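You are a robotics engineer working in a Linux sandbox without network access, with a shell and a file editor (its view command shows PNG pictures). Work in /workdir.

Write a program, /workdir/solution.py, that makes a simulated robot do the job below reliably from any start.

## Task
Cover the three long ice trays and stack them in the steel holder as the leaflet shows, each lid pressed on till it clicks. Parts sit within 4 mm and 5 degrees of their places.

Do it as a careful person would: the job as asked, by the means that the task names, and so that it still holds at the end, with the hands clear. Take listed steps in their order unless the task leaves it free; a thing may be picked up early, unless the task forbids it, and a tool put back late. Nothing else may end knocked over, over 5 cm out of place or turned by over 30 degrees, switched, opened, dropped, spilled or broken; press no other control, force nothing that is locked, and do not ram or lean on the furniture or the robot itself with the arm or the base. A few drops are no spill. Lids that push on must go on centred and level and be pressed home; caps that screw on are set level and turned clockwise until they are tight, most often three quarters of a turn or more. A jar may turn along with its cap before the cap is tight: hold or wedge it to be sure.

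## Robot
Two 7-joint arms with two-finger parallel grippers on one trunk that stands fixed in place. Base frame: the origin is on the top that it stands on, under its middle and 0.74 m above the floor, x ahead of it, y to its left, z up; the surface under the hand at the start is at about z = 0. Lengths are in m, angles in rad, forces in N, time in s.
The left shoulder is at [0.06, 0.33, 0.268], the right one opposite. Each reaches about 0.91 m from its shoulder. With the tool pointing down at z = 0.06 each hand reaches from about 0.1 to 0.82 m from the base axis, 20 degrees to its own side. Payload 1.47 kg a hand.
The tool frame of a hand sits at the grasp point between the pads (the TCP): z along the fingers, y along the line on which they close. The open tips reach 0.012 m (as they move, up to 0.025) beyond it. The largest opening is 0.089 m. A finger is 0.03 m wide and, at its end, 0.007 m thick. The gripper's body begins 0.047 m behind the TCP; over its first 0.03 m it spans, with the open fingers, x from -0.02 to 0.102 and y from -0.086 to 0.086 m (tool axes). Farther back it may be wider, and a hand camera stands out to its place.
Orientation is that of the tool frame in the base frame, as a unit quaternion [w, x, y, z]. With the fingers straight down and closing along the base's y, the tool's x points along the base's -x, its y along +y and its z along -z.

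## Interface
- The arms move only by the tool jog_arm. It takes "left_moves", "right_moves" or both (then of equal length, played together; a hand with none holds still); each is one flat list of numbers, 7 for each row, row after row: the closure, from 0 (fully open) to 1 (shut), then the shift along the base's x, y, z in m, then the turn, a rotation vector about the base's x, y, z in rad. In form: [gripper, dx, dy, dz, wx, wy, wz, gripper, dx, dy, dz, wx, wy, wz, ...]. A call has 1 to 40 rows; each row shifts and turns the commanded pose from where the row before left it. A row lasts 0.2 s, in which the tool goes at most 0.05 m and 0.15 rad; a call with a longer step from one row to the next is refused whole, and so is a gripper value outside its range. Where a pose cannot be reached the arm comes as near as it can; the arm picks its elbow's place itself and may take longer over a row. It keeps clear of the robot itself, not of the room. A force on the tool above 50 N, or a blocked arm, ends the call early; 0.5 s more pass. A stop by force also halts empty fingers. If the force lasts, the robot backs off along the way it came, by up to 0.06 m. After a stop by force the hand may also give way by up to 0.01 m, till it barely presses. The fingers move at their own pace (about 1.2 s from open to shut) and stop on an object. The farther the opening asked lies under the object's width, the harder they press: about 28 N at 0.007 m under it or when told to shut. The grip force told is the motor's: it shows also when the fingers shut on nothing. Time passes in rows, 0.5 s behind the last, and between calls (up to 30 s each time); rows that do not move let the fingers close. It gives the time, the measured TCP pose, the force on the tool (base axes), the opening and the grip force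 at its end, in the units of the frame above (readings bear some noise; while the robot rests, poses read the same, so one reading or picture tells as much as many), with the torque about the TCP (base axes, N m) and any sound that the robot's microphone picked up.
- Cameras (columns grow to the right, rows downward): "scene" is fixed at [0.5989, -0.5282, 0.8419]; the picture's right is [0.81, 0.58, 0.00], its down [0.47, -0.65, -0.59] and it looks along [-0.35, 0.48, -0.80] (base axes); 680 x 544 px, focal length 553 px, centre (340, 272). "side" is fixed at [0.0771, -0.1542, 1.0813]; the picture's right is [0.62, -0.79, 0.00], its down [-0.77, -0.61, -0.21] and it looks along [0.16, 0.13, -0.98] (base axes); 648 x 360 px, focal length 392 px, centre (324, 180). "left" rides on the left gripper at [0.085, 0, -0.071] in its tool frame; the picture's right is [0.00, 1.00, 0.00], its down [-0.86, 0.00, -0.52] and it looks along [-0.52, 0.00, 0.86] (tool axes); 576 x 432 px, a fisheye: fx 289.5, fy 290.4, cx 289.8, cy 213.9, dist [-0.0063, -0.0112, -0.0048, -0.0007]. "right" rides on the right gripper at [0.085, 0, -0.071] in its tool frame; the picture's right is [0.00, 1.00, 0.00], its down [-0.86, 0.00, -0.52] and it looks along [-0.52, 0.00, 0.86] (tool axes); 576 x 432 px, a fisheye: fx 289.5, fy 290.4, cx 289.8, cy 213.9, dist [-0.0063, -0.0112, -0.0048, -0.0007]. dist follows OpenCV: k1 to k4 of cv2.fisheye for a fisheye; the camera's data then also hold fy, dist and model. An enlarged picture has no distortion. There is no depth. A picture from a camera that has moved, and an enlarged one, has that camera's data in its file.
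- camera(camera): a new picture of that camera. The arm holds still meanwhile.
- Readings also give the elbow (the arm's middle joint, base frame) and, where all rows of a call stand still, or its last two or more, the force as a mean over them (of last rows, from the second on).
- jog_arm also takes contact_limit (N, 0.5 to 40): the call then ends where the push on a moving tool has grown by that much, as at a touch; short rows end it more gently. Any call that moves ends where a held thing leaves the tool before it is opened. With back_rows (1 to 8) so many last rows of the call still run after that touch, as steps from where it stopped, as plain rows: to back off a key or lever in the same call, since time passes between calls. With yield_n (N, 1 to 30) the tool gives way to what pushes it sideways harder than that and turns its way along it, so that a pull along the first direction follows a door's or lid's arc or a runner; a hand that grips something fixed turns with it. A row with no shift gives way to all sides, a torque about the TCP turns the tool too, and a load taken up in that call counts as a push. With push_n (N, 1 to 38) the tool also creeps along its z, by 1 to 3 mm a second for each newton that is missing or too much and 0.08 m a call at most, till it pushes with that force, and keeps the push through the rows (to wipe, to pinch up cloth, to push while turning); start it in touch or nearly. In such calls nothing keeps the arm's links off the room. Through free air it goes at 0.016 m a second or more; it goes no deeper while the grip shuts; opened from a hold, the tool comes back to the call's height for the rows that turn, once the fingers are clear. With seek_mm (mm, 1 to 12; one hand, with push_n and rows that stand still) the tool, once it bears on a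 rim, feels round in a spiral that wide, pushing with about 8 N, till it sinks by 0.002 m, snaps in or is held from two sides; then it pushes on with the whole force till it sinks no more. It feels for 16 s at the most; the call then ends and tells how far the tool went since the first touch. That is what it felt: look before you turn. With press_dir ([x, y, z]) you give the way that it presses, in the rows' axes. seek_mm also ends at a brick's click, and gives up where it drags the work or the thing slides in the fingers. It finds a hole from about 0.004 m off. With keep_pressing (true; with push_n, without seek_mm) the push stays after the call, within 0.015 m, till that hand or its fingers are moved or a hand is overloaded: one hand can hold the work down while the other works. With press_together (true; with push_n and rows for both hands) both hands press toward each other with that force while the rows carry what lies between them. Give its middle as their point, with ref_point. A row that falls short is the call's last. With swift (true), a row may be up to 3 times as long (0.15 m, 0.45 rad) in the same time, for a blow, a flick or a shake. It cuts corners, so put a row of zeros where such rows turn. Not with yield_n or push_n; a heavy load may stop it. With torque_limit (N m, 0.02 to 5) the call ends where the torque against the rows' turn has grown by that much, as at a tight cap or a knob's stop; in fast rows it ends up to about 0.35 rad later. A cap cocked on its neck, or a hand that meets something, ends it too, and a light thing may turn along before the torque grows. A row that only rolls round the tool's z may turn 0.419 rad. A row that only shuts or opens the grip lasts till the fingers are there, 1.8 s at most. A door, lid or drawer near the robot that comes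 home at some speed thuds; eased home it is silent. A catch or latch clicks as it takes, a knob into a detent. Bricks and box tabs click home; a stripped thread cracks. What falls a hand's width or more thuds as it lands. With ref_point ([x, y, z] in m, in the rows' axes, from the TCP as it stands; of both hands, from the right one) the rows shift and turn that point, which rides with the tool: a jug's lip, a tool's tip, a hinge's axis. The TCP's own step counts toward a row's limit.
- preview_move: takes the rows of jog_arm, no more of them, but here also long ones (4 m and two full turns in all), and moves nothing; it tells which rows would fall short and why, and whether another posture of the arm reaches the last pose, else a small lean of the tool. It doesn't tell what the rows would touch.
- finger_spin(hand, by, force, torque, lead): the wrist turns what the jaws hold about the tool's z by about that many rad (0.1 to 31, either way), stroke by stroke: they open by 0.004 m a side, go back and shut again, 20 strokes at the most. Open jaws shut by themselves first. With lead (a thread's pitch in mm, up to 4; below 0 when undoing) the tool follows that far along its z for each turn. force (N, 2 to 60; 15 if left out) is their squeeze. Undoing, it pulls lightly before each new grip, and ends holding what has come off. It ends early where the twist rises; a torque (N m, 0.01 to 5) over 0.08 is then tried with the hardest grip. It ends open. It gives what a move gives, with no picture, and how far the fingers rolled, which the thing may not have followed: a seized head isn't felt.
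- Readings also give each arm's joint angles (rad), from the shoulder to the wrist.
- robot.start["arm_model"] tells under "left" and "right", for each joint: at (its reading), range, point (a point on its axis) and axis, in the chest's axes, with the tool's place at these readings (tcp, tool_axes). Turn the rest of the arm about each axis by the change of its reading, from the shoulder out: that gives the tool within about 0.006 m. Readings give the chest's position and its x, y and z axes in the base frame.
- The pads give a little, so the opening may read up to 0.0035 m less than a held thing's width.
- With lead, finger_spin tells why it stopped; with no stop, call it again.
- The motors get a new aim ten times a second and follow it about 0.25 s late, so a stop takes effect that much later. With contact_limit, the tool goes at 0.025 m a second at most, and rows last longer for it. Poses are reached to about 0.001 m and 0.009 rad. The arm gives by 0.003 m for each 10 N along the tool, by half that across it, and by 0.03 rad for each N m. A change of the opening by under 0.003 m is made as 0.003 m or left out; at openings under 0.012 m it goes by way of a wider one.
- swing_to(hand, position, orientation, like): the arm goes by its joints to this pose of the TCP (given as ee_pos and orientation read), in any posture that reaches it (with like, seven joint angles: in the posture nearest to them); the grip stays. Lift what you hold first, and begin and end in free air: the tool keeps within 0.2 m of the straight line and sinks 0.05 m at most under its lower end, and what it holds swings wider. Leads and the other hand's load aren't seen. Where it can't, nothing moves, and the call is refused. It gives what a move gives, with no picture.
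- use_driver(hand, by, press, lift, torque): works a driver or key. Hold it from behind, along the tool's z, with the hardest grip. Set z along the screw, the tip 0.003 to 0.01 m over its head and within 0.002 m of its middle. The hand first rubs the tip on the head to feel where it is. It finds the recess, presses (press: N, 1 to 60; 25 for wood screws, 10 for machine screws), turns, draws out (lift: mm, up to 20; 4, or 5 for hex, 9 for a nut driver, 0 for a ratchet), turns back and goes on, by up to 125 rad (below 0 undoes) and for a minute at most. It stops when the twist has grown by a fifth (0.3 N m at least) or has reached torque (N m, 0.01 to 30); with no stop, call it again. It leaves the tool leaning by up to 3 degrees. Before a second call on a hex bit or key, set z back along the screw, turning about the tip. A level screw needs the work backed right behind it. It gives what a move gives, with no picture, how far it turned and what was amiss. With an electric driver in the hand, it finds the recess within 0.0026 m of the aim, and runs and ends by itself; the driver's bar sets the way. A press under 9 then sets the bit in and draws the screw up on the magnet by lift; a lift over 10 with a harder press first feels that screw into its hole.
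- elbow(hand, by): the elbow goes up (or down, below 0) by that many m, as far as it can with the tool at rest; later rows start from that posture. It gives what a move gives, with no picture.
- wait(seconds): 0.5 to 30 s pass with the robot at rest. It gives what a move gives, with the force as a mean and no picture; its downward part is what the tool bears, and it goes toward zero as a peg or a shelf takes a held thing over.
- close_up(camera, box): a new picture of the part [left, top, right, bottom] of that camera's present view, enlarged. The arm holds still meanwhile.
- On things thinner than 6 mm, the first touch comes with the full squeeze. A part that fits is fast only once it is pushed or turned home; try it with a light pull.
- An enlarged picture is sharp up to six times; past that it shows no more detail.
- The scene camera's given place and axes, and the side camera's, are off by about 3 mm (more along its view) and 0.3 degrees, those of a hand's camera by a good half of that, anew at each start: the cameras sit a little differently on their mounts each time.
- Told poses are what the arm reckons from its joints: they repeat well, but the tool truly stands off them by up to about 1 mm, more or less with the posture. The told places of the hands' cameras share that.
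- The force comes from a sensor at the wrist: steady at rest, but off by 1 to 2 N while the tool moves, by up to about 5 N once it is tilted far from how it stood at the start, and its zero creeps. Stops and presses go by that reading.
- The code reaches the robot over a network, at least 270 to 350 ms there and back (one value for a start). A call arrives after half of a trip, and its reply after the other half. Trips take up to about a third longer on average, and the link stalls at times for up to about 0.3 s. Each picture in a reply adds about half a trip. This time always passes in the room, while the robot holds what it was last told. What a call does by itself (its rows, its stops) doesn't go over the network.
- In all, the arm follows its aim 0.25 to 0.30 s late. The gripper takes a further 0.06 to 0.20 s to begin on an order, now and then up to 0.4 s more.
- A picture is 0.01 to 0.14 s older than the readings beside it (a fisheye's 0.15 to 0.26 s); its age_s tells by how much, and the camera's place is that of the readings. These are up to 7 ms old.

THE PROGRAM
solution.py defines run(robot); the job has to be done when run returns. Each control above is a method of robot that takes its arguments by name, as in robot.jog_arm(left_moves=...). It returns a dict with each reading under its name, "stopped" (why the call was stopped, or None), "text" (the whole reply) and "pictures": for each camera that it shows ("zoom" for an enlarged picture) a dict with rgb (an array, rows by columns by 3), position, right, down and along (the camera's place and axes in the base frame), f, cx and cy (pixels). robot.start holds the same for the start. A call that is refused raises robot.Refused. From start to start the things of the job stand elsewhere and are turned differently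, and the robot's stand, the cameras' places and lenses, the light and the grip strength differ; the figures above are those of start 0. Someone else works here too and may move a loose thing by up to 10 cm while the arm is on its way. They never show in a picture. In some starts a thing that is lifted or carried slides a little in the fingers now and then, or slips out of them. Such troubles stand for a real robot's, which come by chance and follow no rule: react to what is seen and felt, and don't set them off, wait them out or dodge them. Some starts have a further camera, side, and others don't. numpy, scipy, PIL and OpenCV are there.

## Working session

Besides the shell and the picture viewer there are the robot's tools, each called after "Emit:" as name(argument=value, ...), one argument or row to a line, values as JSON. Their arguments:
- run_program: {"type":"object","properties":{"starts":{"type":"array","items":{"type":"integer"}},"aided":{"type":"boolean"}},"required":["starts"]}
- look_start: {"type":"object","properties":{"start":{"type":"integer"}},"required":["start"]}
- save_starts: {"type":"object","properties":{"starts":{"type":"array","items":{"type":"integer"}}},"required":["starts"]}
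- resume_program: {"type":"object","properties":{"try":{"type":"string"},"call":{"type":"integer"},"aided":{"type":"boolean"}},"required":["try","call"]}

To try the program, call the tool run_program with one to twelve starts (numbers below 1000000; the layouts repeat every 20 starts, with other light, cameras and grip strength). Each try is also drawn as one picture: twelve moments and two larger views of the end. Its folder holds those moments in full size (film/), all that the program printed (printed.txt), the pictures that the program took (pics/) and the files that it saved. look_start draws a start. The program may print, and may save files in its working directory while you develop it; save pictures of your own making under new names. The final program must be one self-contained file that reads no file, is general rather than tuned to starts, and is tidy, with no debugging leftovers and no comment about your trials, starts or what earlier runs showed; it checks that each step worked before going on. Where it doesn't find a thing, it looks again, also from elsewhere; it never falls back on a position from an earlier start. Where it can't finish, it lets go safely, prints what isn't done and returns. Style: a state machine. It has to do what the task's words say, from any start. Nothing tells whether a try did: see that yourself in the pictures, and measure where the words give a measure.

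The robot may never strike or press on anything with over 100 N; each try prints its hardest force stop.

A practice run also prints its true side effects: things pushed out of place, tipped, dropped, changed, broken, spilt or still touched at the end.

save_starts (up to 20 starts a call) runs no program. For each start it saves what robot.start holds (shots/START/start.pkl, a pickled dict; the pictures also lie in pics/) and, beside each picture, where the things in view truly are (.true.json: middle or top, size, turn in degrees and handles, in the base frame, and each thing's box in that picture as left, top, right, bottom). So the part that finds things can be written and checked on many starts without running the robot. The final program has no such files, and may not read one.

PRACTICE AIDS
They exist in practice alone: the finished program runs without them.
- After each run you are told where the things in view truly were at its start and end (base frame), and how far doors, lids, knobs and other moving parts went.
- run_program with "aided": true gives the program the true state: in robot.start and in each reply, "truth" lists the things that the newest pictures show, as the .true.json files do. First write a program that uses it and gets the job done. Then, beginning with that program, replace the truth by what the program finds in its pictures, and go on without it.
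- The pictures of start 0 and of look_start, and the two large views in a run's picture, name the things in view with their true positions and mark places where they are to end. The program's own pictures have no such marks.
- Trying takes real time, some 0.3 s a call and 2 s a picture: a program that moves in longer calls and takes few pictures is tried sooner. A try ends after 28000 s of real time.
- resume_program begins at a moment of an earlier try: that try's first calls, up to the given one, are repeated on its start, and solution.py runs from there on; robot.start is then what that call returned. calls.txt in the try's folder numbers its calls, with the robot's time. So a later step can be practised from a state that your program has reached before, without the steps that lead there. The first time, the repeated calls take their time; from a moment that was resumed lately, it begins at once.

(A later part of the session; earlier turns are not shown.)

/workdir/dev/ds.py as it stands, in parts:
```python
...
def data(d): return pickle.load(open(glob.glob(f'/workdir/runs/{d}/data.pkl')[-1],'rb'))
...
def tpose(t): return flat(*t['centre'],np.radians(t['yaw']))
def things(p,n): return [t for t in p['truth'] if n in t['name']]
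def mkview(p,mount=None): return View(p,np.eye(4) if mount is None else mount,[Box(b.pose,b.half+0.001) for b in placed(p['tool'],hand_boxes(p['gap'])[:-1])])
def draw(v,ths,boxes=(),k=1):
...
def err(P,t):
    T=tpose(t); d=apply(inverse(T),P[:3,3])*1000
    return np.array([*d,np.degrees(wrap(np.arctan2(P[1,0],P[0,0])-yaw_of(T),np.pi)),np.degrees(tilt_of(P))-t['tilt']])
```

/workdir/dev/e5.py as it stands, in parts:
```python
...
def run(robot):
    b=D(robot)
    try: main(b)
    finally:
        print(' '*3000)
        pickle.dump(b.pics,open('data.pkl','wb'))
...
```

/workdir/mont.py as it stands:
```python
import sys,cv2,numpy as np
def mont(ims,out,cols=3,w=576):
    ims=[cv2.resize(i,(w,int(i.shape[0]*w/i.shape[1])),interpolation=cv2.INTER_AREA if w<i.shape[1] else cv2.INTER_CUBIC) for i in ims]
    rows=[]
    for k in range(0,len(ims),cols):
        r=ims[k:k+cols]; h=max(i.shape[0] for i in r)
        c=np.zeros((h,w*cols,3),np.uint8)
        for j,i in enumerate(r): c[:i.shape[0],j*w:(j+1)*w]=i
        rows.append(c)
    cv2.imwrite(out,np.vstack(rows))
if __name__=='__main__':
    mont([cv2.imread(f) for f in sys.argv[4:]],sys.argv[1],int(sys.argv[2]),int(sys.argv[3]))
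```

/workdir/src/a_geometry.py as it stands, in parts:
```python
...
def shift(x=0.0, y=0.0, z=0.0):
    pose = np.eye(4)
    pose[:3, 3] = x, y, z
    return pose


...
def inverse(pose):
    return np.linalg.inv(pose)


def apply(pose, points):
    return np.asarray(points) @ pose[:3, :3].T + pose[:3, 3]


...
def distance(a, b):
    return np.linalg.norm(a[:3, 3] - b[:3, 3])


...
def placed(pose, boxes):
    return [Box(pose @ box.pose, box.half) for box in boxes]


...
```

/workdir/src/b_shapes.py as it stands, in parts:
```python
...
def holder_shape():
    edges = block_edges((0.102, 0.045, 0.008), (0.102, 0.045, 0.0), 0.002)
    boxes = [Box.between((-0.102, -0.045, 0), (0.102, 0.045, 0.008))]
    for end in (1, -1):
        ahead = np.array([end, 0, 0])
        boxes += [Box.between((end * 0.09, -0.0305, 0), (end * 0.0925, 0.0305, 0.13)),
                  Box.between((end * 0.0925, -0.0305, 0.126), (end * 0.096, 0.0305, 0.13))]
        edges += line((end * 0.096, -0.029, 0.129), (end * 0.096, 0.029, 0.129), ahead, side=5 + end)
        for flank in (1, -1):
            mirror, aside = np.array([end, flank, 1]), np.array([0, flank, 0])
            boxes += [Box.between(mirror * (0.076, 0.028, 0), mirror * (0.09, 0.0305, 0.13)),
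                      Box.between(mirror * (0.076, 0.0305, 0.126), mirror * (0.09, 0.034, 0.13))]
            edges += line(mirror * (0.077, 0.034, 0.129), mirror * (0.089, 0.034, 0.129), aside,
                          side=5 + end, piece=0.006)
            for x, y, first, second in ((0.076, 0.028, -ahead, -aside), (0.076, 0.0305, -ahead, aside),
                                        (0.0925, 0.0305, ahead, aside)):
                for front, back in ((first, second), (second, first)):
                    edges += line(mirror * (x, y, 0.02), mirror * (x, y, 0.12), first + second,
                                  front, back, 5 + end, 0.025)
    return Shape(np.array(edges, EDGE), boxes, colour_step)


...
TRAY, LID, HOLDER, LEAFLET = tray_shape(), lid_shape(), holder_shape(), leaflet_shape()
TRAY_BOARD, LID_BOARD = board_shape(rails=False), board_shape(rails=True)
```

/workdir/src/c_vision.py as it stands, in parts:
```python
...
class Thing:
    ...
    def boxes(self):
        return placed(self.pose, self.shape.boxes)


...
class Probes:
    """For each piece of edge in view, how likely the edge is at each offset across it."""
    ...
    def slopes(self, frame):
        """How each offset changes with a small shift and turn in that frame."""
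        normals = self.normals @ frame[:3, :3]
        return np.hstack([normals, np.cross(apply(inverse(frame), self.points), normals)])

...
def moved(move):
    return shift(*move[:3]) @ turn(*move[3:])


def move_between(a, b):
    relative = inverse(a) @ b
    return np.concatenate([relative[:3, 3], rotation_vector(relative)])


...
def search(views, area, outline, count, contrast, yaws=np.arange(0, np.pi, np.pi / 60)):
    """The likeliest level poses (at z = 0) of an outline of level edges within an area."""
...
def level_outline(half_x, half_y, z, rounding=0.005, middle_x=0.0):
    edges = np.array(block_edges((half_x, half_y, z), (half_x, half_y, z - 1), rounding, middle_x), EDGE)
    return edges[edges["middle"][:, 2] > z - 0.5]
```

View /tmp/m.png

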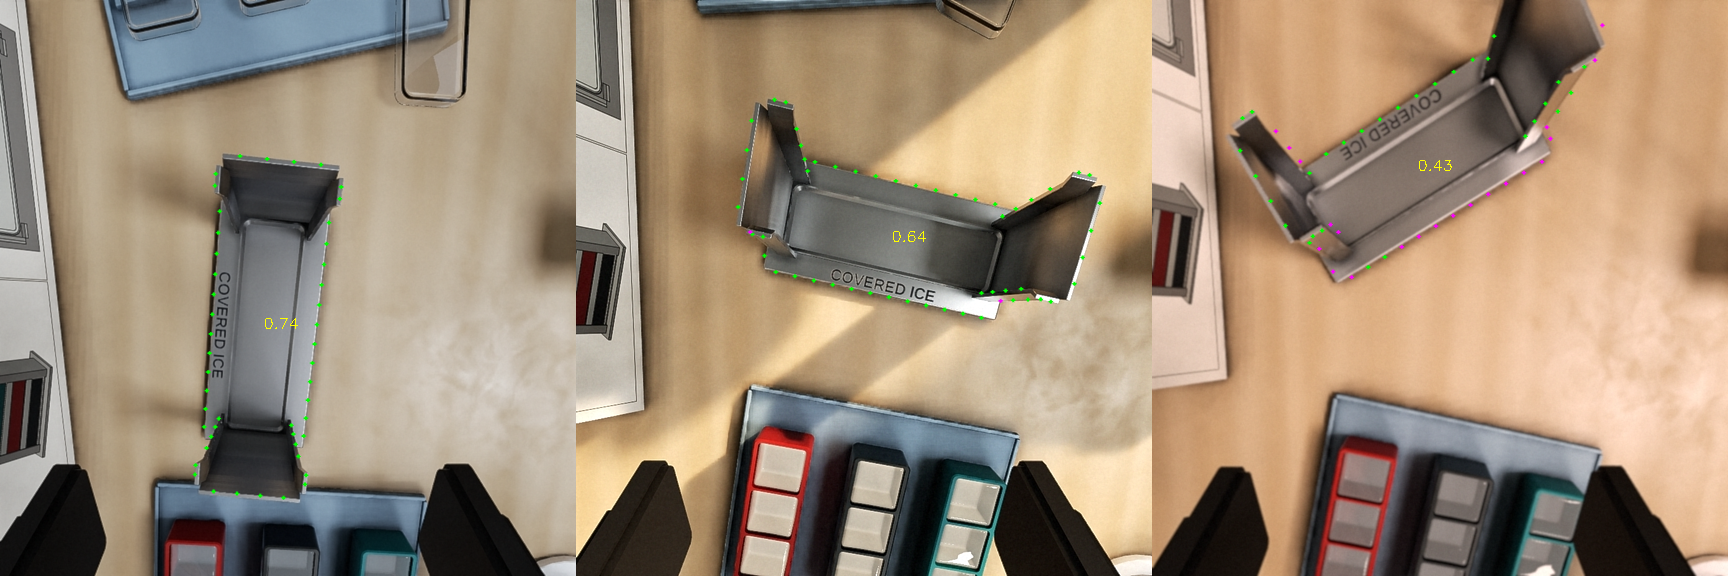

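```bash
cd /workdir; cat > dev/cal.py <<'E'
import sys; sys.path.insert(0,'/workdir/dev')
from ds import *
S6=np.array([.004,.004,.003,.012,.012,.015])
def targets(P,slack=0.0008):
    pull=P.profiles**2*np.exp(-0.5*(P.offsets/slack)**2)
    t=pull@P.offsets/(pull.sum(1)+1e-12)
    for _ in range(4):
        pull=P.profiles**4*np.exp(-0.5*((P.offsets-t[:,None])/0.0005)**2); t=pull@P.offsets/(pull.sum(1)+1e-12)
    return t,(P.profiles**2*np.exp(-0.5*(P.offsets/0.0012)**2)).max(1)
def calib(run,res):
    D=data(run); out={}
    for h in ('left','right'):
        rows=[]; objs={}
        for n,p in D.items():
            if p['hand']!=h or n.startswith(('held','over','holder')): continue
            v=mkview(p); H=things(p,'holder')
            for t in H+things(p,'ice tray'):
                if 'leaflet' in t['name']: continue
                sh=HOLDER if 'holder' in t['name'] else TRAY
                occ=[b for o in H+things(p,'long') if o is not t for b in placed(tpose(o)@shift(z=-.065 if 'holder' in o['name'] else 0),(HOLDER if 'holder' in o['name'] else LID if 'lid' in o['name'] else TRAY).boxes)]
                T=tpose(t)@shift(z=-.065 if sh is HOLDER else 0)
                if len(Probes(sh,T,[v],0.003,occ).sides)<40: continue
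                f=fit(sh,T,[v],S6,0.01,occ)
                if f.score<0.5: continue
                P=Probes(sh,f.pose,[v],0.003,occ); tg,w=targets(P)
                k=objs.setdefault((t['name'],round(t['centre'][1]/0.05)),len(objs))
                rows.append((n,k,P.slopes(T),-P.slopes(p['tool']@shift(.085,0,-.071)),P.slopes(T)@move_between(T,f.pose)+tg,w,sh,apply(inverse(f.pose),P.points),P.sides))
        N=6+6*len(objs); A=[]
        for n,k,J,M,y,w,*_ in rows:
            a=np.zeros((len(y),N)); a[:,:6]=M; a[:,6+6*k:12+6*k]=J; A.append(a)
        sp=np.array([.002]*3+[.004]*3+[.0003,.0003,.0001,1e-4,1e-4,.005]*len(objs))
        AA=np.vstack(A); y=np.concatenate([r[4] for r in rows]); w=np.concatenate([r[5] for r in rows])/0.001**2
        x=np.linalg.solve((AA.T*w)@AA+np.diag(sp**-2.),(AA.T*w)@y)
        rms=[]
        for a,r in zip(A,rows):
            e=r[4]-a@x; rms.append(np.sqrt(np.average(e**2,weights=r[5]))*1000)
            for ei,wi,pt,sd in zip(e,r[5],np.abs(r[7]),r[8]):
                pt=(pt*1000).round(1)
                if r[6] is HOLDER and 15<pt[2]<125: key=('H vert',pt[0],pt[1])
                elif (sd%2==0 and sd<4) or pt[0]==96: key=('H' if r[6] is HOLDER else 'T','x',pt[0],pt[2])
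                else: key=('H' if r[6] is HOLDER else 'T','y',pt[1],pt[2])
                res.setdefault(' '.join(map(str,key)),[]).append((ei*1000,wi,r[0].startswith('survey')))
        print(run[-7:],h,x[:3]*1000,np.degrees(x[3:6]),len(rms),np.percentile(rms,[50,100]))
        out[h]=x[:6]
    return out
if __name__=='__main__':
    res={}; M={s:calib(f'009_start{s}',res) for s in range(20,30)}
    pickle.dump(M,open('/tmp/mounts.pkl','wb'))
    for k in sorted(res):
        a=np.array(res[k]); m=lambda a:np.average(a[:,0],weights=a[:,1]+1e-9) if len(a) else np.nan
        print(k,len(a),'far %.2f near %.2f sd %.2f w %.2f'%(m(a[a[:,2]>0]),m(a[a[:,2]==0]),a[:,0].std(),a[:,1].mean()))
E
python3 dev/cal.py
```

```text
start20 left [1.   2.41 1.32] [-0.09 -0.08  0.28] 18 [0.38 1.28]
start20 right [ 3.46  0.4  -1.8 ] [ 0.45  0.12 -0.03] 1 [0.49 0.49]
start21 left [-2.27  0.33  1.95] [ 0.05  0.09 -0.05] 17 [0.45 1.21]
start21 right [ 4.09 -0.33 -1.05] [0.12 0.1  0.12] 1 [0.31 0.31]
start22 left [-2.7  -0.94  1.65] [-0.03 -0.05 -0.2 ] 16 [0.4  1.48]
start22 right [ 3.36 -1.05 -4.1 ] [-0.06  0.15  0.21] 1 [0.32 0.32]
start23 left [-0.72  1.44 -1.13] [-0.15 -0.37 -0.19] 20 [0.52 1.58]
start23 right [ 4.   -0.03 -7.01] [-0.04 -0.32  0.13] 2 [0.81 0.82]
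start24 left [ 1.04  0.59 -2.19] [ 0.16 -0.19 -0.11] 20 [0.3  1.06]
start24 right [ 3.68  1.4  -2.3 ] [ 0.57  0.05 -0.15] 3 [0.8 0.8]
start25 left [-0.18 -1.61  3.51] [ 0.08 -0.26 -0.04] 19 [0.4 1.9]
start25 right [ 2.22 -2.01 -4.83] [-0.1   0.09 -0.13] 2 [0.45 0.52]
start26 left [-0.86 -0.11  0.1 ] [-0.13 -0.19 -0.15] 19 [0.4 1.9]
start26 right [ 5.94 -0.35 -4.76] [ 0.43 -0.27  0.03] 2 [0.73 0.74]
start27 left [1.74 0.5  0.89] [-0.04 -0.17  0.24] 16 [0.45 1.63]
start27 right [ 4.48 -0.9  -6.02] [0.19 0.09 0.27] 2 [0.96 1.12]
start28 left [ 1.86  0.01 -1.04] [-0.22 -0.25  0.07] 19 [0.47 0.98]
start28 right [ 3.46  0.72 -0.42] [-0.   -0.26  0.2 ] 3 [1.01 1.31]
start29 left [-1.68  1.88 -2.24] [-0.07 -0.14  0.06] 20 [0.47 2.01]
start29 right [ 5.31 -1.56 -1.42] [-0.28  0.21 -0.01] 2 [0.85 0.91]
H vert 76.0 28.0 98 far -0.21 near nan sd 1.09 w 0.67
H vert 76.0 30.5 343 far -0.24 near -0.44 sd 0.95 w 0.83
H vert 92.5 30.5 79 far -0.08 near nan sd 0.94 w 0.57
H x 102.0 0.0 20 far -0.83 near nan sd 0.66 w 0.96
H x 102.0 8.0 24 far -0.22 near nan sd 1.41 w 0.71
H x 96.0 129.0 374 far -0.64 near -1.12 sd 1.80 w 0.82
H y 34.0 129.0 382 far -0.63 near -0.55 sd 1.02 w 0.71
H y 45.0 0.0 168 far -0.15 near nan sd 0.64 w 0.90
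H y 45.0 8.0 913 far -0.17 near -0.33 sd 0.60 w 0.87
T x 1.2 20.0 150 far -0.16 near -0.03 sd 0.39 w 0.87
T x 1.8 17.5 454 far -0.02 near 0.04 sd 0.31 w 0.91
T x 40.2 17.5 561 far -0.10 near -0.22 sd 0.37 w 0.91
T x 40.8 20.0 16 far -0.01 near nan sd 0.55 w 0.85
T x 43.2 20.0 260 far -0.09 near 0.25 sd 0.51 w 0.84
T x 43.8 17.5 314 far 0.14 near 0.09 sd 0.39 w 0.88
T x 82.2 17.5 550 far -0.13 near -0.40 sd 0.37 w 0.92
T x 82.8 20.0 2 far 0.16 near nan sd 0.01 w 0.91
T x 86.0 17.5 46 far 0.15 near nan sd 1.57 w 0.24
T x 86.0 20.0 500 far -0.05 near 0.14 sd 0.68 w 0.71
T y 19.2 17.5 2312 far -0.08 near -0.14 sd 0.41 w 0.90
T y 20.5 20.0 8 far 0.25 near nan sd 0.18 w 0.81
T y 24.0 17.5 619 far -0.24 near -0.77 sd 1.60 w 0.41
T y 24.0 20.0 2320 far 0.05 near 0.05 sd 0.93 w 0.65
```

```bash
cd /workdir; sed -i 's/0\.096, -0.029, 0.129), (end \* 0.096, 0.029, 0.129)/0.0957, -0.029, 0.1285), (end * 0.0957, 0.029, 0.1285)/; s/(0.077, 0.034, 0.129), mirror \* (0.089, 0.034, 0.129)/(0.077, 0.0336, 0.1285), mirror * (0.089, 0.0336, 0.1285)/' src/b_shapes.py; sed -i 's/pt\[0\]==96/pt[0]==95.7/' dev/cal.py; python3 dev/cal.py | grep -E 'right|^H' | cut -c1-70 | paste - - 
cat >> dev/ds.py <<'E'
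def mount_from(x):
    C=np.eye(4); C[:3,:3]=np.array([[0,1,0],[-0.856,0,-0.517],[-0.517,0,0.856]]).T
    return inverse(C)@moved(x)@C
E
cat > /tmp/g.py <<'E'
import sys; sys.path.insert(0,'/workdir/dev')
from ds import *
M=pickle.load(open('/tmp/mounts.pkl','rb'))
ims=[]; LV=np.array([.005,.005,0,0,0,.04]); FR=np.array([.005,.005,.004,.12,.06,.04])
def pick(F,n):
    out=[]
    for f in sorted(F,key=lambda t:-t.score):
        if all(distance(f.pose,o.pose)>0.03 for o in out): out.append(f)
    return out[:n]
def near(ts,P): return min(ts,key=lambda t:distance(tpose(t),P))
for s in range(20,30):
    D=data(f'009_start{s}'); V=[mkview(p,mount_from(M[s][p['hand']])) for n,p in D.items() if n.startswith('survey')]
    T={'truth':list({(t['name'],round(t['centre'][0],2)):t for n,p in D.items() if n.startswith('survey') for t in p['truth']}.values())}
    H=Thing(HOLDER,tpose(things(T,'holder')[0])@shift(z=-.065)).boxes()
    A=((0.05,-0.62),(0.62,0.6)); t0=time.time()
    print('==',s,end=' ')
    for sh,n in ((LID_BOARD,'lid board'),(TRAY_BOARD,'tray board')):
        F=pick([fit(sh,c,V,LV,0.012,H) for c in search(V,A,level_outline(0.118,0.123,0.008),4,0.03,np.arange(1.0,2.15,0.05))],3)
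        print(n,[(round(f.score,2).item(),int(np.linalg.norm(err(f.pose,things(T,n)[0])[:2]))) for f in F],end=' ')
    out=np.concatenate([level_outline(0.0205,0.0215,0.047,middle_x=x) for x in (-.063,-.021,.021,.063)])
    F=pick([fit(TRAY,c@shift(z=.028),V,FR*[1,1,1,.4,.4,1],0.01,H) for c in search(V,A,out,12,0.1)],5)
    print('trays',[(round(f.score,2).item(),int(np.linalg.norm(err(f.pose,near(things(T,'ice tray'),f.pose))[:3]))) for f in F])
    C=search(V,A,level_outline(0.087,0.025,0.021),30,0.015)
    F=pick([fit(LID,c@shift(z=.02),V,FR,0.014,H) for c in C],7)
    print('  lids',[(round(f.score,2).item(),int(np.linalg.norm(err(f.pose,near(things(T,'milky'),f.pose))[:3]))) for f in F],[[i for i,c in enumerate(C) if np.linalg.norm(err(c,t)[:2])<12][:1] for t in things(T,'milky')],round(time.time()-t0))
    if s in(21,22,25): ims+=[draw(V[4],F)]
mont(ims,'/tmp/m.png',3,576)
E
python3 /tmp/g.py
```

```text
== 20 lid board [(0.78, 1), (0.32, 583), (0.26, 58)] tray board [(0.79, 583), (0.6, 0), (0.32, 529)] trays [(0.73, 0), (0.61, 1), (0.59, 42), (0.56, 0), (0.56, 42)]
  lids [(0.6, 2), (0.6, 8), (0.45, 36), (0.43, 286), (0.41, 500), (0.4, 539), (0.39, 572)] [[0], [7], [4]] 8
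== 21 lid board [(0.65, 4), (0.31, 588), (0.25, 58)] tray board [(0.72, 3), (0.71, 591), (0.43, 91)] trays [(0.6, 0), (0.56, 0), (0.56, 42), (0.55, 0), (0.53, 42)]
  lids [(0.67, 2), (0.57, 6), (0.55, 263), (0.54, 28), (0.52, 2), (0.48, 36), (0.45, 36)] [[0], [13], [11]] 8
== 22 lid board [(0.75, 1), (0.31, 541), (0.27, 58)] tray board [(0.77, 2), (0.73, 539), (0.34, 62)] trays [(0.76, 0), (0.7, 41), (0.64, 0), (0.55, 42), (0.52, 42)]
  lids [(0.58, 8), (0.56, 3), (0.47, 219), (0.45, 2), (0.41, 496), (0.4, 471), (0.4, 426)] [[0], [7], [2]] 8
== 23 lid board [(0.71, 1), (0.36, 562), (0.3, 585)] tray board [(0.85, 566), (0.81, 3), (0.47, 60)] trays [(0.64, 0), (0.56, 0), (0.53, 42), (0.52, 1), (0.51, 42)]
  lids [(0.59, 1), (0.5, 30), (0.48, 8), (0.48, 35), (0.47, 245), (0.46, 6), (0.4, 31)] [[3], [5], [0]] 8
== 24 lid board [(0.68, 1), (0.35, 553), (0.23, 582)] tray board [(0.75, 2), (0.67, 552), (0.47, 100)] trays [(0.64, 1), (0.58, 1), (0.56, 42), (0.54, 1), (0.5, 42)]
  lids [(0.6, 9), (0.59, 1), (0.52, 184), (0.5, 246), (0.44, 4), (0.41, 532), (0.39, 503)] [[1], [6], [0]] 8
== 25 lid board [(0.71, 2), (0.3, 594), (0.28, 60)] tray board [(0.76, 595), (0.64, 1), (0.34, 540)] trays [(0.8, 0), (0.75, 0), (0.73, 0), (0.67, 42), (0.65, 42)]
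  lids [(0.67, 8), (0.62, 2), (0.51, 308), (0.5, 32), (0.49, 36), (0.48, 6), (0.43, 30)] [[1], [7], [3]] 8
== 26 lid board [(0.83, 0), (0.47, 63), (0.34, 597)] tray board [(0.72, 597), (0.7, 2), (0.44, 591)] trays [(0.58, 0), (0.56, 1), (0.56, 1), (0.5, 41), (0.49, 41)]
  lids [(0.6, 3), (0.48, 2), (0.44, 321), (0.43, 3), (0.43, 647), (0.42, 35), (0.41, 574)] [[5], [7], [18]] 8
== 27 lid board [(0.72, 3), (0.39, 97), (0.28, 633)] tray board [(0.75, 3), (0.73, 633), (0.38, 623)] trays [(0.73, 0), (0.62, 0), (0.57, 41), (0.55, 42), (0.53, 42)]
  lids [(0.59, 2), (0.55, 29), (0.54, 321), (0.53, 37), (0.5, 10), (0.47, 4), (0.44, 29)] [[2], [11], [0]] 8
== 28 lid board [(0.7, 1), (0.31, 588), (0.26, 56)] tray board [(0.83, 589), (0.72, 3), (0.36, 99)] trays [(0.64, 1), (0.56, 1), (0.55, 42), (0.49, 41), (0.46, 42)]
  lids [(0.68, 2), (0.59, 33), (0.56, 3), (0.55, 2), (0.55, 33), (0.51, 33), (0.49, 33)] [[2], [8], [9]] 8
== 29 lid board [(0.66, 3), (0.35, 40), (0.29, 595)] tray board [(0.84, 594), (0.64, 3), (0.39, 65)] trays [(0.75, 0), (0.61, 42), (0.6, 0), (0.57, 0), (0.57, 42)]
  lids [(0.69, 8), (0.66, 8), (0.53, 36), (0.49, 249), (0.42, 56), (0.41, 66), (0.41, 496)] [[18], [7], [4]] 8Traceback (most recent call last):
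  File "/workdir/dev/cal.py", line 47, in <module>
    res={}; M={s:calib(f'009_start{s}',res) for s in range(20,30)}
                 ~~~~~^^^^^^^^^^^^^^^^^^^^^
  File "/workdir/dev/cal.py", line 32, in calib
    AA=np.vstack(A); y=np.concatenate([r[4] for r in rows]); w=np.concatenate([r[5] for r in rows])/0.001**2
    return _nx.concatenate(arrs, 0, dtype=dtype, casting=casting)
           ~~~~~~~~~~~~~~~^^^^^^^^^^^^^^^^^^^^^^^^^^^^^^^^^^^^^^^
ValueError: need at least one array to concatenate
```

```bash
cd /workdir && ls -la . src dev runs && cat src/a_geometry.py src/b_shapes.py
```

```text
.:
total 52
drwxr-xr-x  8 agent agent  4096 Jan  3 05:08 .
drwxr-xr-x 22 root  root   4096 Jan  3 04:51 ..
drwxr-xr-x  2 agent agent  4096 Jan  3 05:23 dev
-rw-r--r--  1 agent agent   581 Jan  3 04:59 mont.py
drwxr-xr-x  2 agent agent  4096 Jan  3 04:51 pics
drwxr-xr-x 20 agent agent  4096 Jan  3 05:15 runs
drwxr-xr-x 22 agent agent  4096 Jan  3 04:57 shots
-rw-r--r--  1 agent agent 11871 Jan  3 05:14 solution.py
drwxr-xr-x  2 agent agent  4096 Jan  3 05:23 src
drwxr-xr-x  3 agent agent  4096 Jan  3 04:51 start0
-rw-r--r--  1 agent agent   822 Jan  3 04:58 tr.py

dev:
total 52
drwxr-xr-x 2 agent agent 4096 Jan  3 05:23 .
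drwxr-xr-x 8 agent agent 4096 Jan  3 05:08 ..
-rw-r--r-- 1 agent agent 2323 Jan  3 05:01 base.py
-rw-r--r-- 1 agent agent 3137 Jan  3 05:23 cal.py
-rw-r--r-- 1 agent agent 3186 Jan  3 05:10 dlib.py
-rw-r--r-- 1 agent agent 1508 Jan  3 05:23 ds.py
-rw-r--r-- 1 agent agent  891 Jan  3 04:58 e1.py
-rw-r--r-- 1 agent agent 2042 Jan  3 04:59 e2.py
-rw-r--r-- 1 agent agent 2765 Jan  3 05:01 e3.py
-rw-r--r-- 1 agent agent  839 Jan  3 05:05 e4.py
-rw-r--r-- 1 agent agent 7309 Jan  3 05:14 e5.py
-rw-r--r-- 1 agent agent  860 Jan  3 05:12 e6.py

runs:
total 80
drwxr-xr-x 20 agent agent 4096 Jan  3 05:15 .
drwxr-xr-x  8 agent agent 4096 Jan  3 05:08 ..
drwxr-xr-x  4 agent agent 4096 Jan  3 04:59 002_start0
drwxr-xr-x  4 agent agent 4096 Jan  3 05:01 003_start0
drwxr-xr-x  4 agent agent 4096 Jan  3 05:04 004_start0
drwxr-xr-x  4 agent agent 4096 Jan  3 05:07 005_start0
drwxr-xr-x  4 agent agent 4096 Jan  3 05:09 006_start26
drwxr-xr-x  4 agent agent 4096 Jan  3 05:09 006_start28
drwxr-xr-x  4 agent agent 4096 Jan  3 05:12 007_start28
drwxr-xr-x  4 agent agent 4096 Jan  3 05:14 008_start28
drwxr-xr-x  4 agent agent 4096 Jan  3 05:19 009_start20
drwxr-xr-x  4 agent agent 4096 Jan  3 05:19 009_start21
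drwxr-xr-x  4 agent agent 4096 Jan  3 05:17 009_start22
drwxr-xr-x  4 agent agent 4096 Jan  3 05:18 009_start23
drwxr-xr-x  4 agent agent 4096 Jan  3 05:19 009_start24
drwxr-xr-x  4 agent agent 4096 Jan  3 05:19 009_start25
drwxr-xr-x  4 agent agent 4096 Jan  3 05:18 009_start26
drwxr-xr-x  4 agent agent 4096 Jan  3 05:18 009_start27
drwxr-xr-x  4 agent agent 4096 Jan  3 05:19 009_start28
drwxr-xr-x  4 agent agent 4096 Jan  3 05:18 009_start29

src:
total 32
drwxr-xr-x 2 agent agent  4096 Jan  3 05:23 .
drwxr-xr-x 8 agent agent  4096 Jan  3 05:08 ..
-rw-r--r-- 1 agent agent  3215 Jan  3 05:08 a_geometry.py
-rw-r--r-- 1 agent agent  8000 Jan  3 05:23 b_shapes.py
-rw-r--r-- 1 agent agent 10276 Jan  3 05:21 c_vision.py
"""Cover three ice trays and stack them in the steel holder, in the leaflet's order."""
import itertools
from dataclasses import dataclass
from enum import Enum, auto

import cv2
import numpy as np
from scipy import ndimage
from scipy.spatial.transform import Rotation

# ------------------------------------------------------------------ geometry
# A pose is a 4 x 4 matrix. A part's frame is at its middle, x along it and z up;
# the holder's frame is under its middle, on the table.


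def shift(x=0.0, y=0.0, z=0.0):
    pose = np.eye(4)
    pose[:3, 3] = x, y, z
    return pose


def turn(x=0.0, y=0.0, z=0.0):
    pose = np.eye(4)
    pose[:3, :3] = Rotation.from_rotvec([x, y, z]).as_matrix()
    return pose


def flat(x, y, z, yaw):
    return shift(x, y, z) @ turn(z=yaw)


def inverse(pose):
    return np.linalg.inv(pose)


def apply(pose, points):
    return np.asarray(points) @ pose[:3, :3].T + pose[:3, 3]


def rotation_vector(pose):
    return Rotation.from_matrix(pose[:3, :3]).as_rotvec()


def yaw_of(pose):
    """Heading of a part, or of a hand, judged by its y axis."""
    return np.arctan2(-pose[0, 1], pose[1, 1])


def tilt_of(pose):
    return np.arccos(np.clip(pose[2, 2], -1, 1))


def wrap(angle, period=2 * np.pi):
    return (angle + period / 2) % period - period / 2


def distance(a, b):
    return np.linalg.norm(a[:3, 3] - b[:3, 3])


def unit(vectors):
    return vectors / np.maximum(np.linalg.norm(vectors, axis=-1, keepdims=True), 1e-9)


HALF_TURN = turn(z=np.pi)
FINGERS_DOWN = turn(y=np.pi)
CORNERS = np.array(list(itertools.product((-1, 1), repeat=3)))


@dataclass
class Box:
    pose: np.ndarray
    half: np.ndarray

    @staticmethod
    def between(low, high):
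        low, high = np.array(low), np.array(high)
        return Box(shift(*(low + high) / 2), np.abs(high - low) / 2)

    def corners(self):
        return apply(self.pose, CORNERS * self.half)

    def hides(self, eye, points):
        """Which of the points lie in or behind the box, seen from eye."""
        into = inverse(self.pose)
        start = apply(into, eye)
        rays = apply(into, points) - start + 1e-12
        a, b = (-self.half - start) / rays, (self.half - start) / rays
        enter, leave = np.minimum(a, b).max(-1), np.maximum(a, b).min(-1)
        return (enter < leave) & (enter < 1) & (leave > 0)


def placed(pose, boxes):
    return [Box(pose @ box.pose, box.half) for box in boxes]


def clearance(boxes, others):
    """Least gap between two sets of boxes along their separating axes; below 0 they overlap."""
    if not boxes or not others:
        return np.inf
    pairs = list(itertools.product(boxes, others))
    poses = np.array([[a.pose, b.pose] for a, b in pairs])
    halves = np.array([[*a.half, *b.half] for a, b in pairs])
    own = poses[..., :3, :3].transpose(0, 1, 3, 2).reshape(-1, 6, 3)
    crossed = np.cross(own[:, :3, None], own[:, None, 3:]).reshape(-1, 9, 3)
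    axes = np.concatenate([own, unit(crossed + 1e-7)], axis=1)
    apart = np.abs(np.einsum("pak,pk->pa", axes, poses[:, 0, :3, 3] - poses[:, 1, :3, 3]))
    spans = np.einsum("paj,pj->pa", np.abs(np.einsum("pak,pjk->paj", axes, own)), halves)
    return (apart - spans).max(1).min()


# ------------------------------------------------------------------ shapes

FULL_GAP = 0.089


def tip_reach(gap):
    """How far the fingertips reach beyond the TCP at this opening."""
    return np.interp(gap, [0.0, 0.022, 0.048, 0.065, 0.076, 0.089],
                     [0.0243, 0.0254, 0.0232, 0.0202, 0.0171, 0.0122])


def hand_boxes(gap):
    """The hand in its tool frame: the two fingertips first, then all the rest."""
    tip, inner = tip_reach(gap), gap / 2
    sided = [((-0.0155, inner, tip - 0.012), (0.0155, inner + 0.007, tip)),
             ((-0.016, inner, tip - 0.052), (0.016, inner + 0.016, tip - 0.012)),
             ((-0.016, 0.02, -0.08), (0.016, inner + 0.032, tip - 0.05)),
             ((-0.01, 0.04, -0.08), (0.01, 0.058 + 0.32 * gap, tip - 0.062))]
    boxes = [Box.between(np.multiply(low, (1, side, 1)), np.multiply(high, (1, side, 1)))
             for low, high in sided for side in (1, -1)]
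    return boxes + [Box.between((-0.03, -0.053, -0.066), (0.024, 0.053, -0.047)),
                    Box.between((-0.038, -0.053, -0.15), (0.036, 0.053, -0.066)),
                    Box.between((-0.055, -0.055, -0.26), (0.055, 0.055, -0.15)),
                    Box.between((-0.061, -0.02, -0.118), (-0.037, 0.02, -0.079)),
                    Box(shift(0.093, 0, -0.0815) @ turn(y=-0.543), np.full(3, 0.0125))]


# A short piece of an edge: its middle, half its run, the way out of the material, and which
# side of the thing it belongs to. It shows while the face with the normal `front` is turned
# to the camera and the face with the normal `back` is turned away.
EDGE = np.dtype([("middle", float, 3), ("run", float, 3), ("out", float, 3),
                 ("front", float, 3), ("back", float, 3), ("side", int)])
UP = np.array([0.0, 0.0, 1.0])
ANY = np.zeros(3)
SIDES = np.array([[1.0, 0, 0], [0, 1, 0], [-1, 0, 0], [0, -1, 0]])


def line(start, end, out, front=ANY, back=ANY, side=0, piece=0.016):
    start, end = np.array(start), np.array(end)
    count = max(1, round(np.linalg.norm(end - start) / piece))
    run = (end - start) / (2 * count)
    return [(start + (2 * i + 1) * run, run, out, front, back, side) for i in range(count)]


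def block_edges(top, foot, rounding, middle_x=0.0, hollow=False, piece=0.016):
    """Outline of a block, or of a hollow, with top and foot as (half length, half width, z)."""
    edges = []
    for side, normal in enumerate(SIDES):
        along = np.cross(UP, normal)
        run = along * (np.abs(along) @ top - rounding)
        high, low = ((normal + UP) * level + (middle_x, 0, 0) for level in (top, foot))
        out = -normal if hollow else normal
        wall = unit(np.cross(along, high - low)) * (-1 if hollow else 1)
        edges += line(high - run, high + run, out + UP, UP, wall, side, piece)
        edges += line(low - run, low + run, out, wall, -UP, side, piece)
    return edges


def across(strips):
    return ndimage.gaussian_filter1d(strips, 0.8, axis=1, order=1)


def saturate(strength, half):
    return strength ** 2 / (strength ** 2 + half ** 2)


def crests(strength):
    """Keep only the tops of the humps of each row."""
    return (strength / (ndimage.maximum_filter1d(strength, 5, axis=1) + 1e-6)) ** 2


def colour_step(strips, scale):
    """Edge likelihood along strips of log colour that run outward: any sharp change."""
    strength = np.linalg.norm(across(strips), axis=2)
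    return saturate(strength, 0.05) * crests(strength)


def dark_step(strips, scale):
    """The same where the inside is darker in its weakest colour, as all the trays are."""
    strength = np.maximum(across(np.exp(strips.min(2) / 2)), 0)
    return saturate(strength, 0.35) * crests(strength)


def clear_rim(strips, scale):
    """The same for a see-through wall: fine lines just inside it and none just outside."""
    slope = across(strips)
    slope -= ndimage.gaussian_filter1d(slope, 4, axis=1)
    busy = saturate(np.linalg.norm(slope, axis=2), 0.02)
    band = max(2, round(0.002 * scale))
    near = ndimage.uniform_filter1d(busy, 2 * (band // 2) + 1, axis=1)
    inside = ndimage.shift(near, (0, band // 2), order=0)
    outside = ndimage.shift(near, (0, -(band // 2) - 3), order=0, cval=1.0)
    return np.sqrt(ndimage.maximum_filter1d(busy, 2, axis=1) * np.abs(inside)) * (1 - 0.8 * outside)


@dataclass(eq=False)
class Shape:
    edges: np.ndarray
    boxes: list
    likelihood: object

    @property
    def half(self):
        return self.boxes[0].half


def tray_shape():
    edges = block_edges((0.086, 0.024, 0.02), (0.086, 0.024, -0.0175), 0.007)
    for x in (-0.063, -0.021, 0.021, 0.063):
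        edges += block_edges((0.0198, 0.0205, 0.02), (0.0192, 0.0192, 0.0175), 0.005, x, True)
    return Shape(np.array(edges, EDGE), [Box(shift(), np.array([0.086, 0.024, 0.02]))], dark_step)


def lid_shape(width=0.053):
    """A lid is soft: between the fingers it is as narrow as their gap."""
    half = np.array([0.0885, width / 2, 0.0065])
    edges = block_edges(half - (0, 0, 0.0015), half * (1, 1, -1), 0.007, piece=0.013)
    return Shape(np.array(edges, EDGE), [Box(shift(), half)], clear_rim)


def holder_shape():
    edges = block_edges((0.102, 0.045, 0.008), (0.102, 0.045, 0.0), 0.002)
    boxes = [Box.between((-0.102, -0.045, 0), (0.102, 0.045, 0.008))]
    for end in (1, -1):
        ahead = np.array([end, 0, 0])
        boxes += [Box.between((end * 0.09, -0.0305, 0), (end * 0.0925, 0.0305, 0.13)),
                  Box.between((end * 0.0925, -0.0305, 0.126), (end * 0.096, 0.0305, 0.13))]
        edges += line((end * 0.0957, -0.029, 0.1285), (end * 0.0957, 0.029, 0.1285), ahead, side=5 + end)
        for flank in (1, -1):
            mirror, aside = np.array([end, flank, 1]), np.array([0, flank, 0])
            boxes += [Box.between(mirror * (0.076, 0.028, 0), mirror * (0.09, 0.0305, 0.13)),
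                      Box.between(mirror * (0.076, 0.0305, 0.126), mirror * (0.09, 0.034, 0.13))]
            edges += line(mirror * (0.077, 0.0336, 0.1285), mirror * (0.089, 0.0336, 0.1285), aside,
                          side=5 + end, piece=0.006)
            for x, y, first, second in ((0.076, 0.028, -ahead, -aside), (0.076, 0.0305, -ahead, aside),
                                        (0.0925, 0.0305, ahead, aside)):
                for front, back in ((first, second), (second, first)):
                    edges += line(mirror * (x, y, 0.02), mirror * (x, y, 0.12), first + second,
                                  front, back, 5 + end, 0.025)
    return Shape(np.array(edges, EDGE), boxes, colour_step)


def board_shape(rails):
    edges = block_edges((0.12, 0.125, 0.01), (0.12, 0.125, 0.0), 0.003, piece=0.03)
    boxes = [Box.between((-0.12, -0.125, 0), (0.12, 0.125, 0.008))]
    for side in (1, -1):
        boxes += [Box.between((side * 0.114, -0.125, 0), (side * 0.12, 0.125, 0.011)),
                  Box.between((-0.12, side * 0.119, 0), (0.12, side * 0.125, 0.011))]
        if rails:
            boxes.append(Box.between((side * 0.057, -0.116, 0), (side * 0.063, 0.116, 0.015)))
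            for x in (0.057, 0.063):
                edges += line((side * x, -0.11, 0.015), (side * x, 0.11, 0.015), SIDES[0], side=4, piece=0.03)
    return Shape(np.array(edges, EDGE), boxes, colour_step)


def leaflet_shape():
    """The leaning sheet; its frame is at the middle of its foot, x away from the robot."""
    sheet = shift(z=0.003) @ turn(y=-0.95)
    edges = line(*apply(sheet, [(0, -0.21, 0), (0, 0.21, 0)]), SIDES[2], piece=0.03)
    for side in (1, -1):
        edges += line(*apply(sheet, [(0, side * 0.21, 0), (0.12, side * 0.21, 0)]), SIDES[1], side=2 + side)
    boxes = placed(sheet, [Box.between((0, -0.21, -0.01), (0.325, 0.21, 0))])
    boxes.append(Box.between((0, -0.21, 0), (0.2, 0.21, 0.004)))
    return Shape(np.array(edges, EDGE), boxes, colour_step)


TRAY, LID, HOLDER, LEAFLET = tray_shape(), lid_shape(), holder_shape(), leaflet_shape()
TRAY_BOARD, LID_BOARD = board_shape(rails=False), board_shape(rails=True)
```

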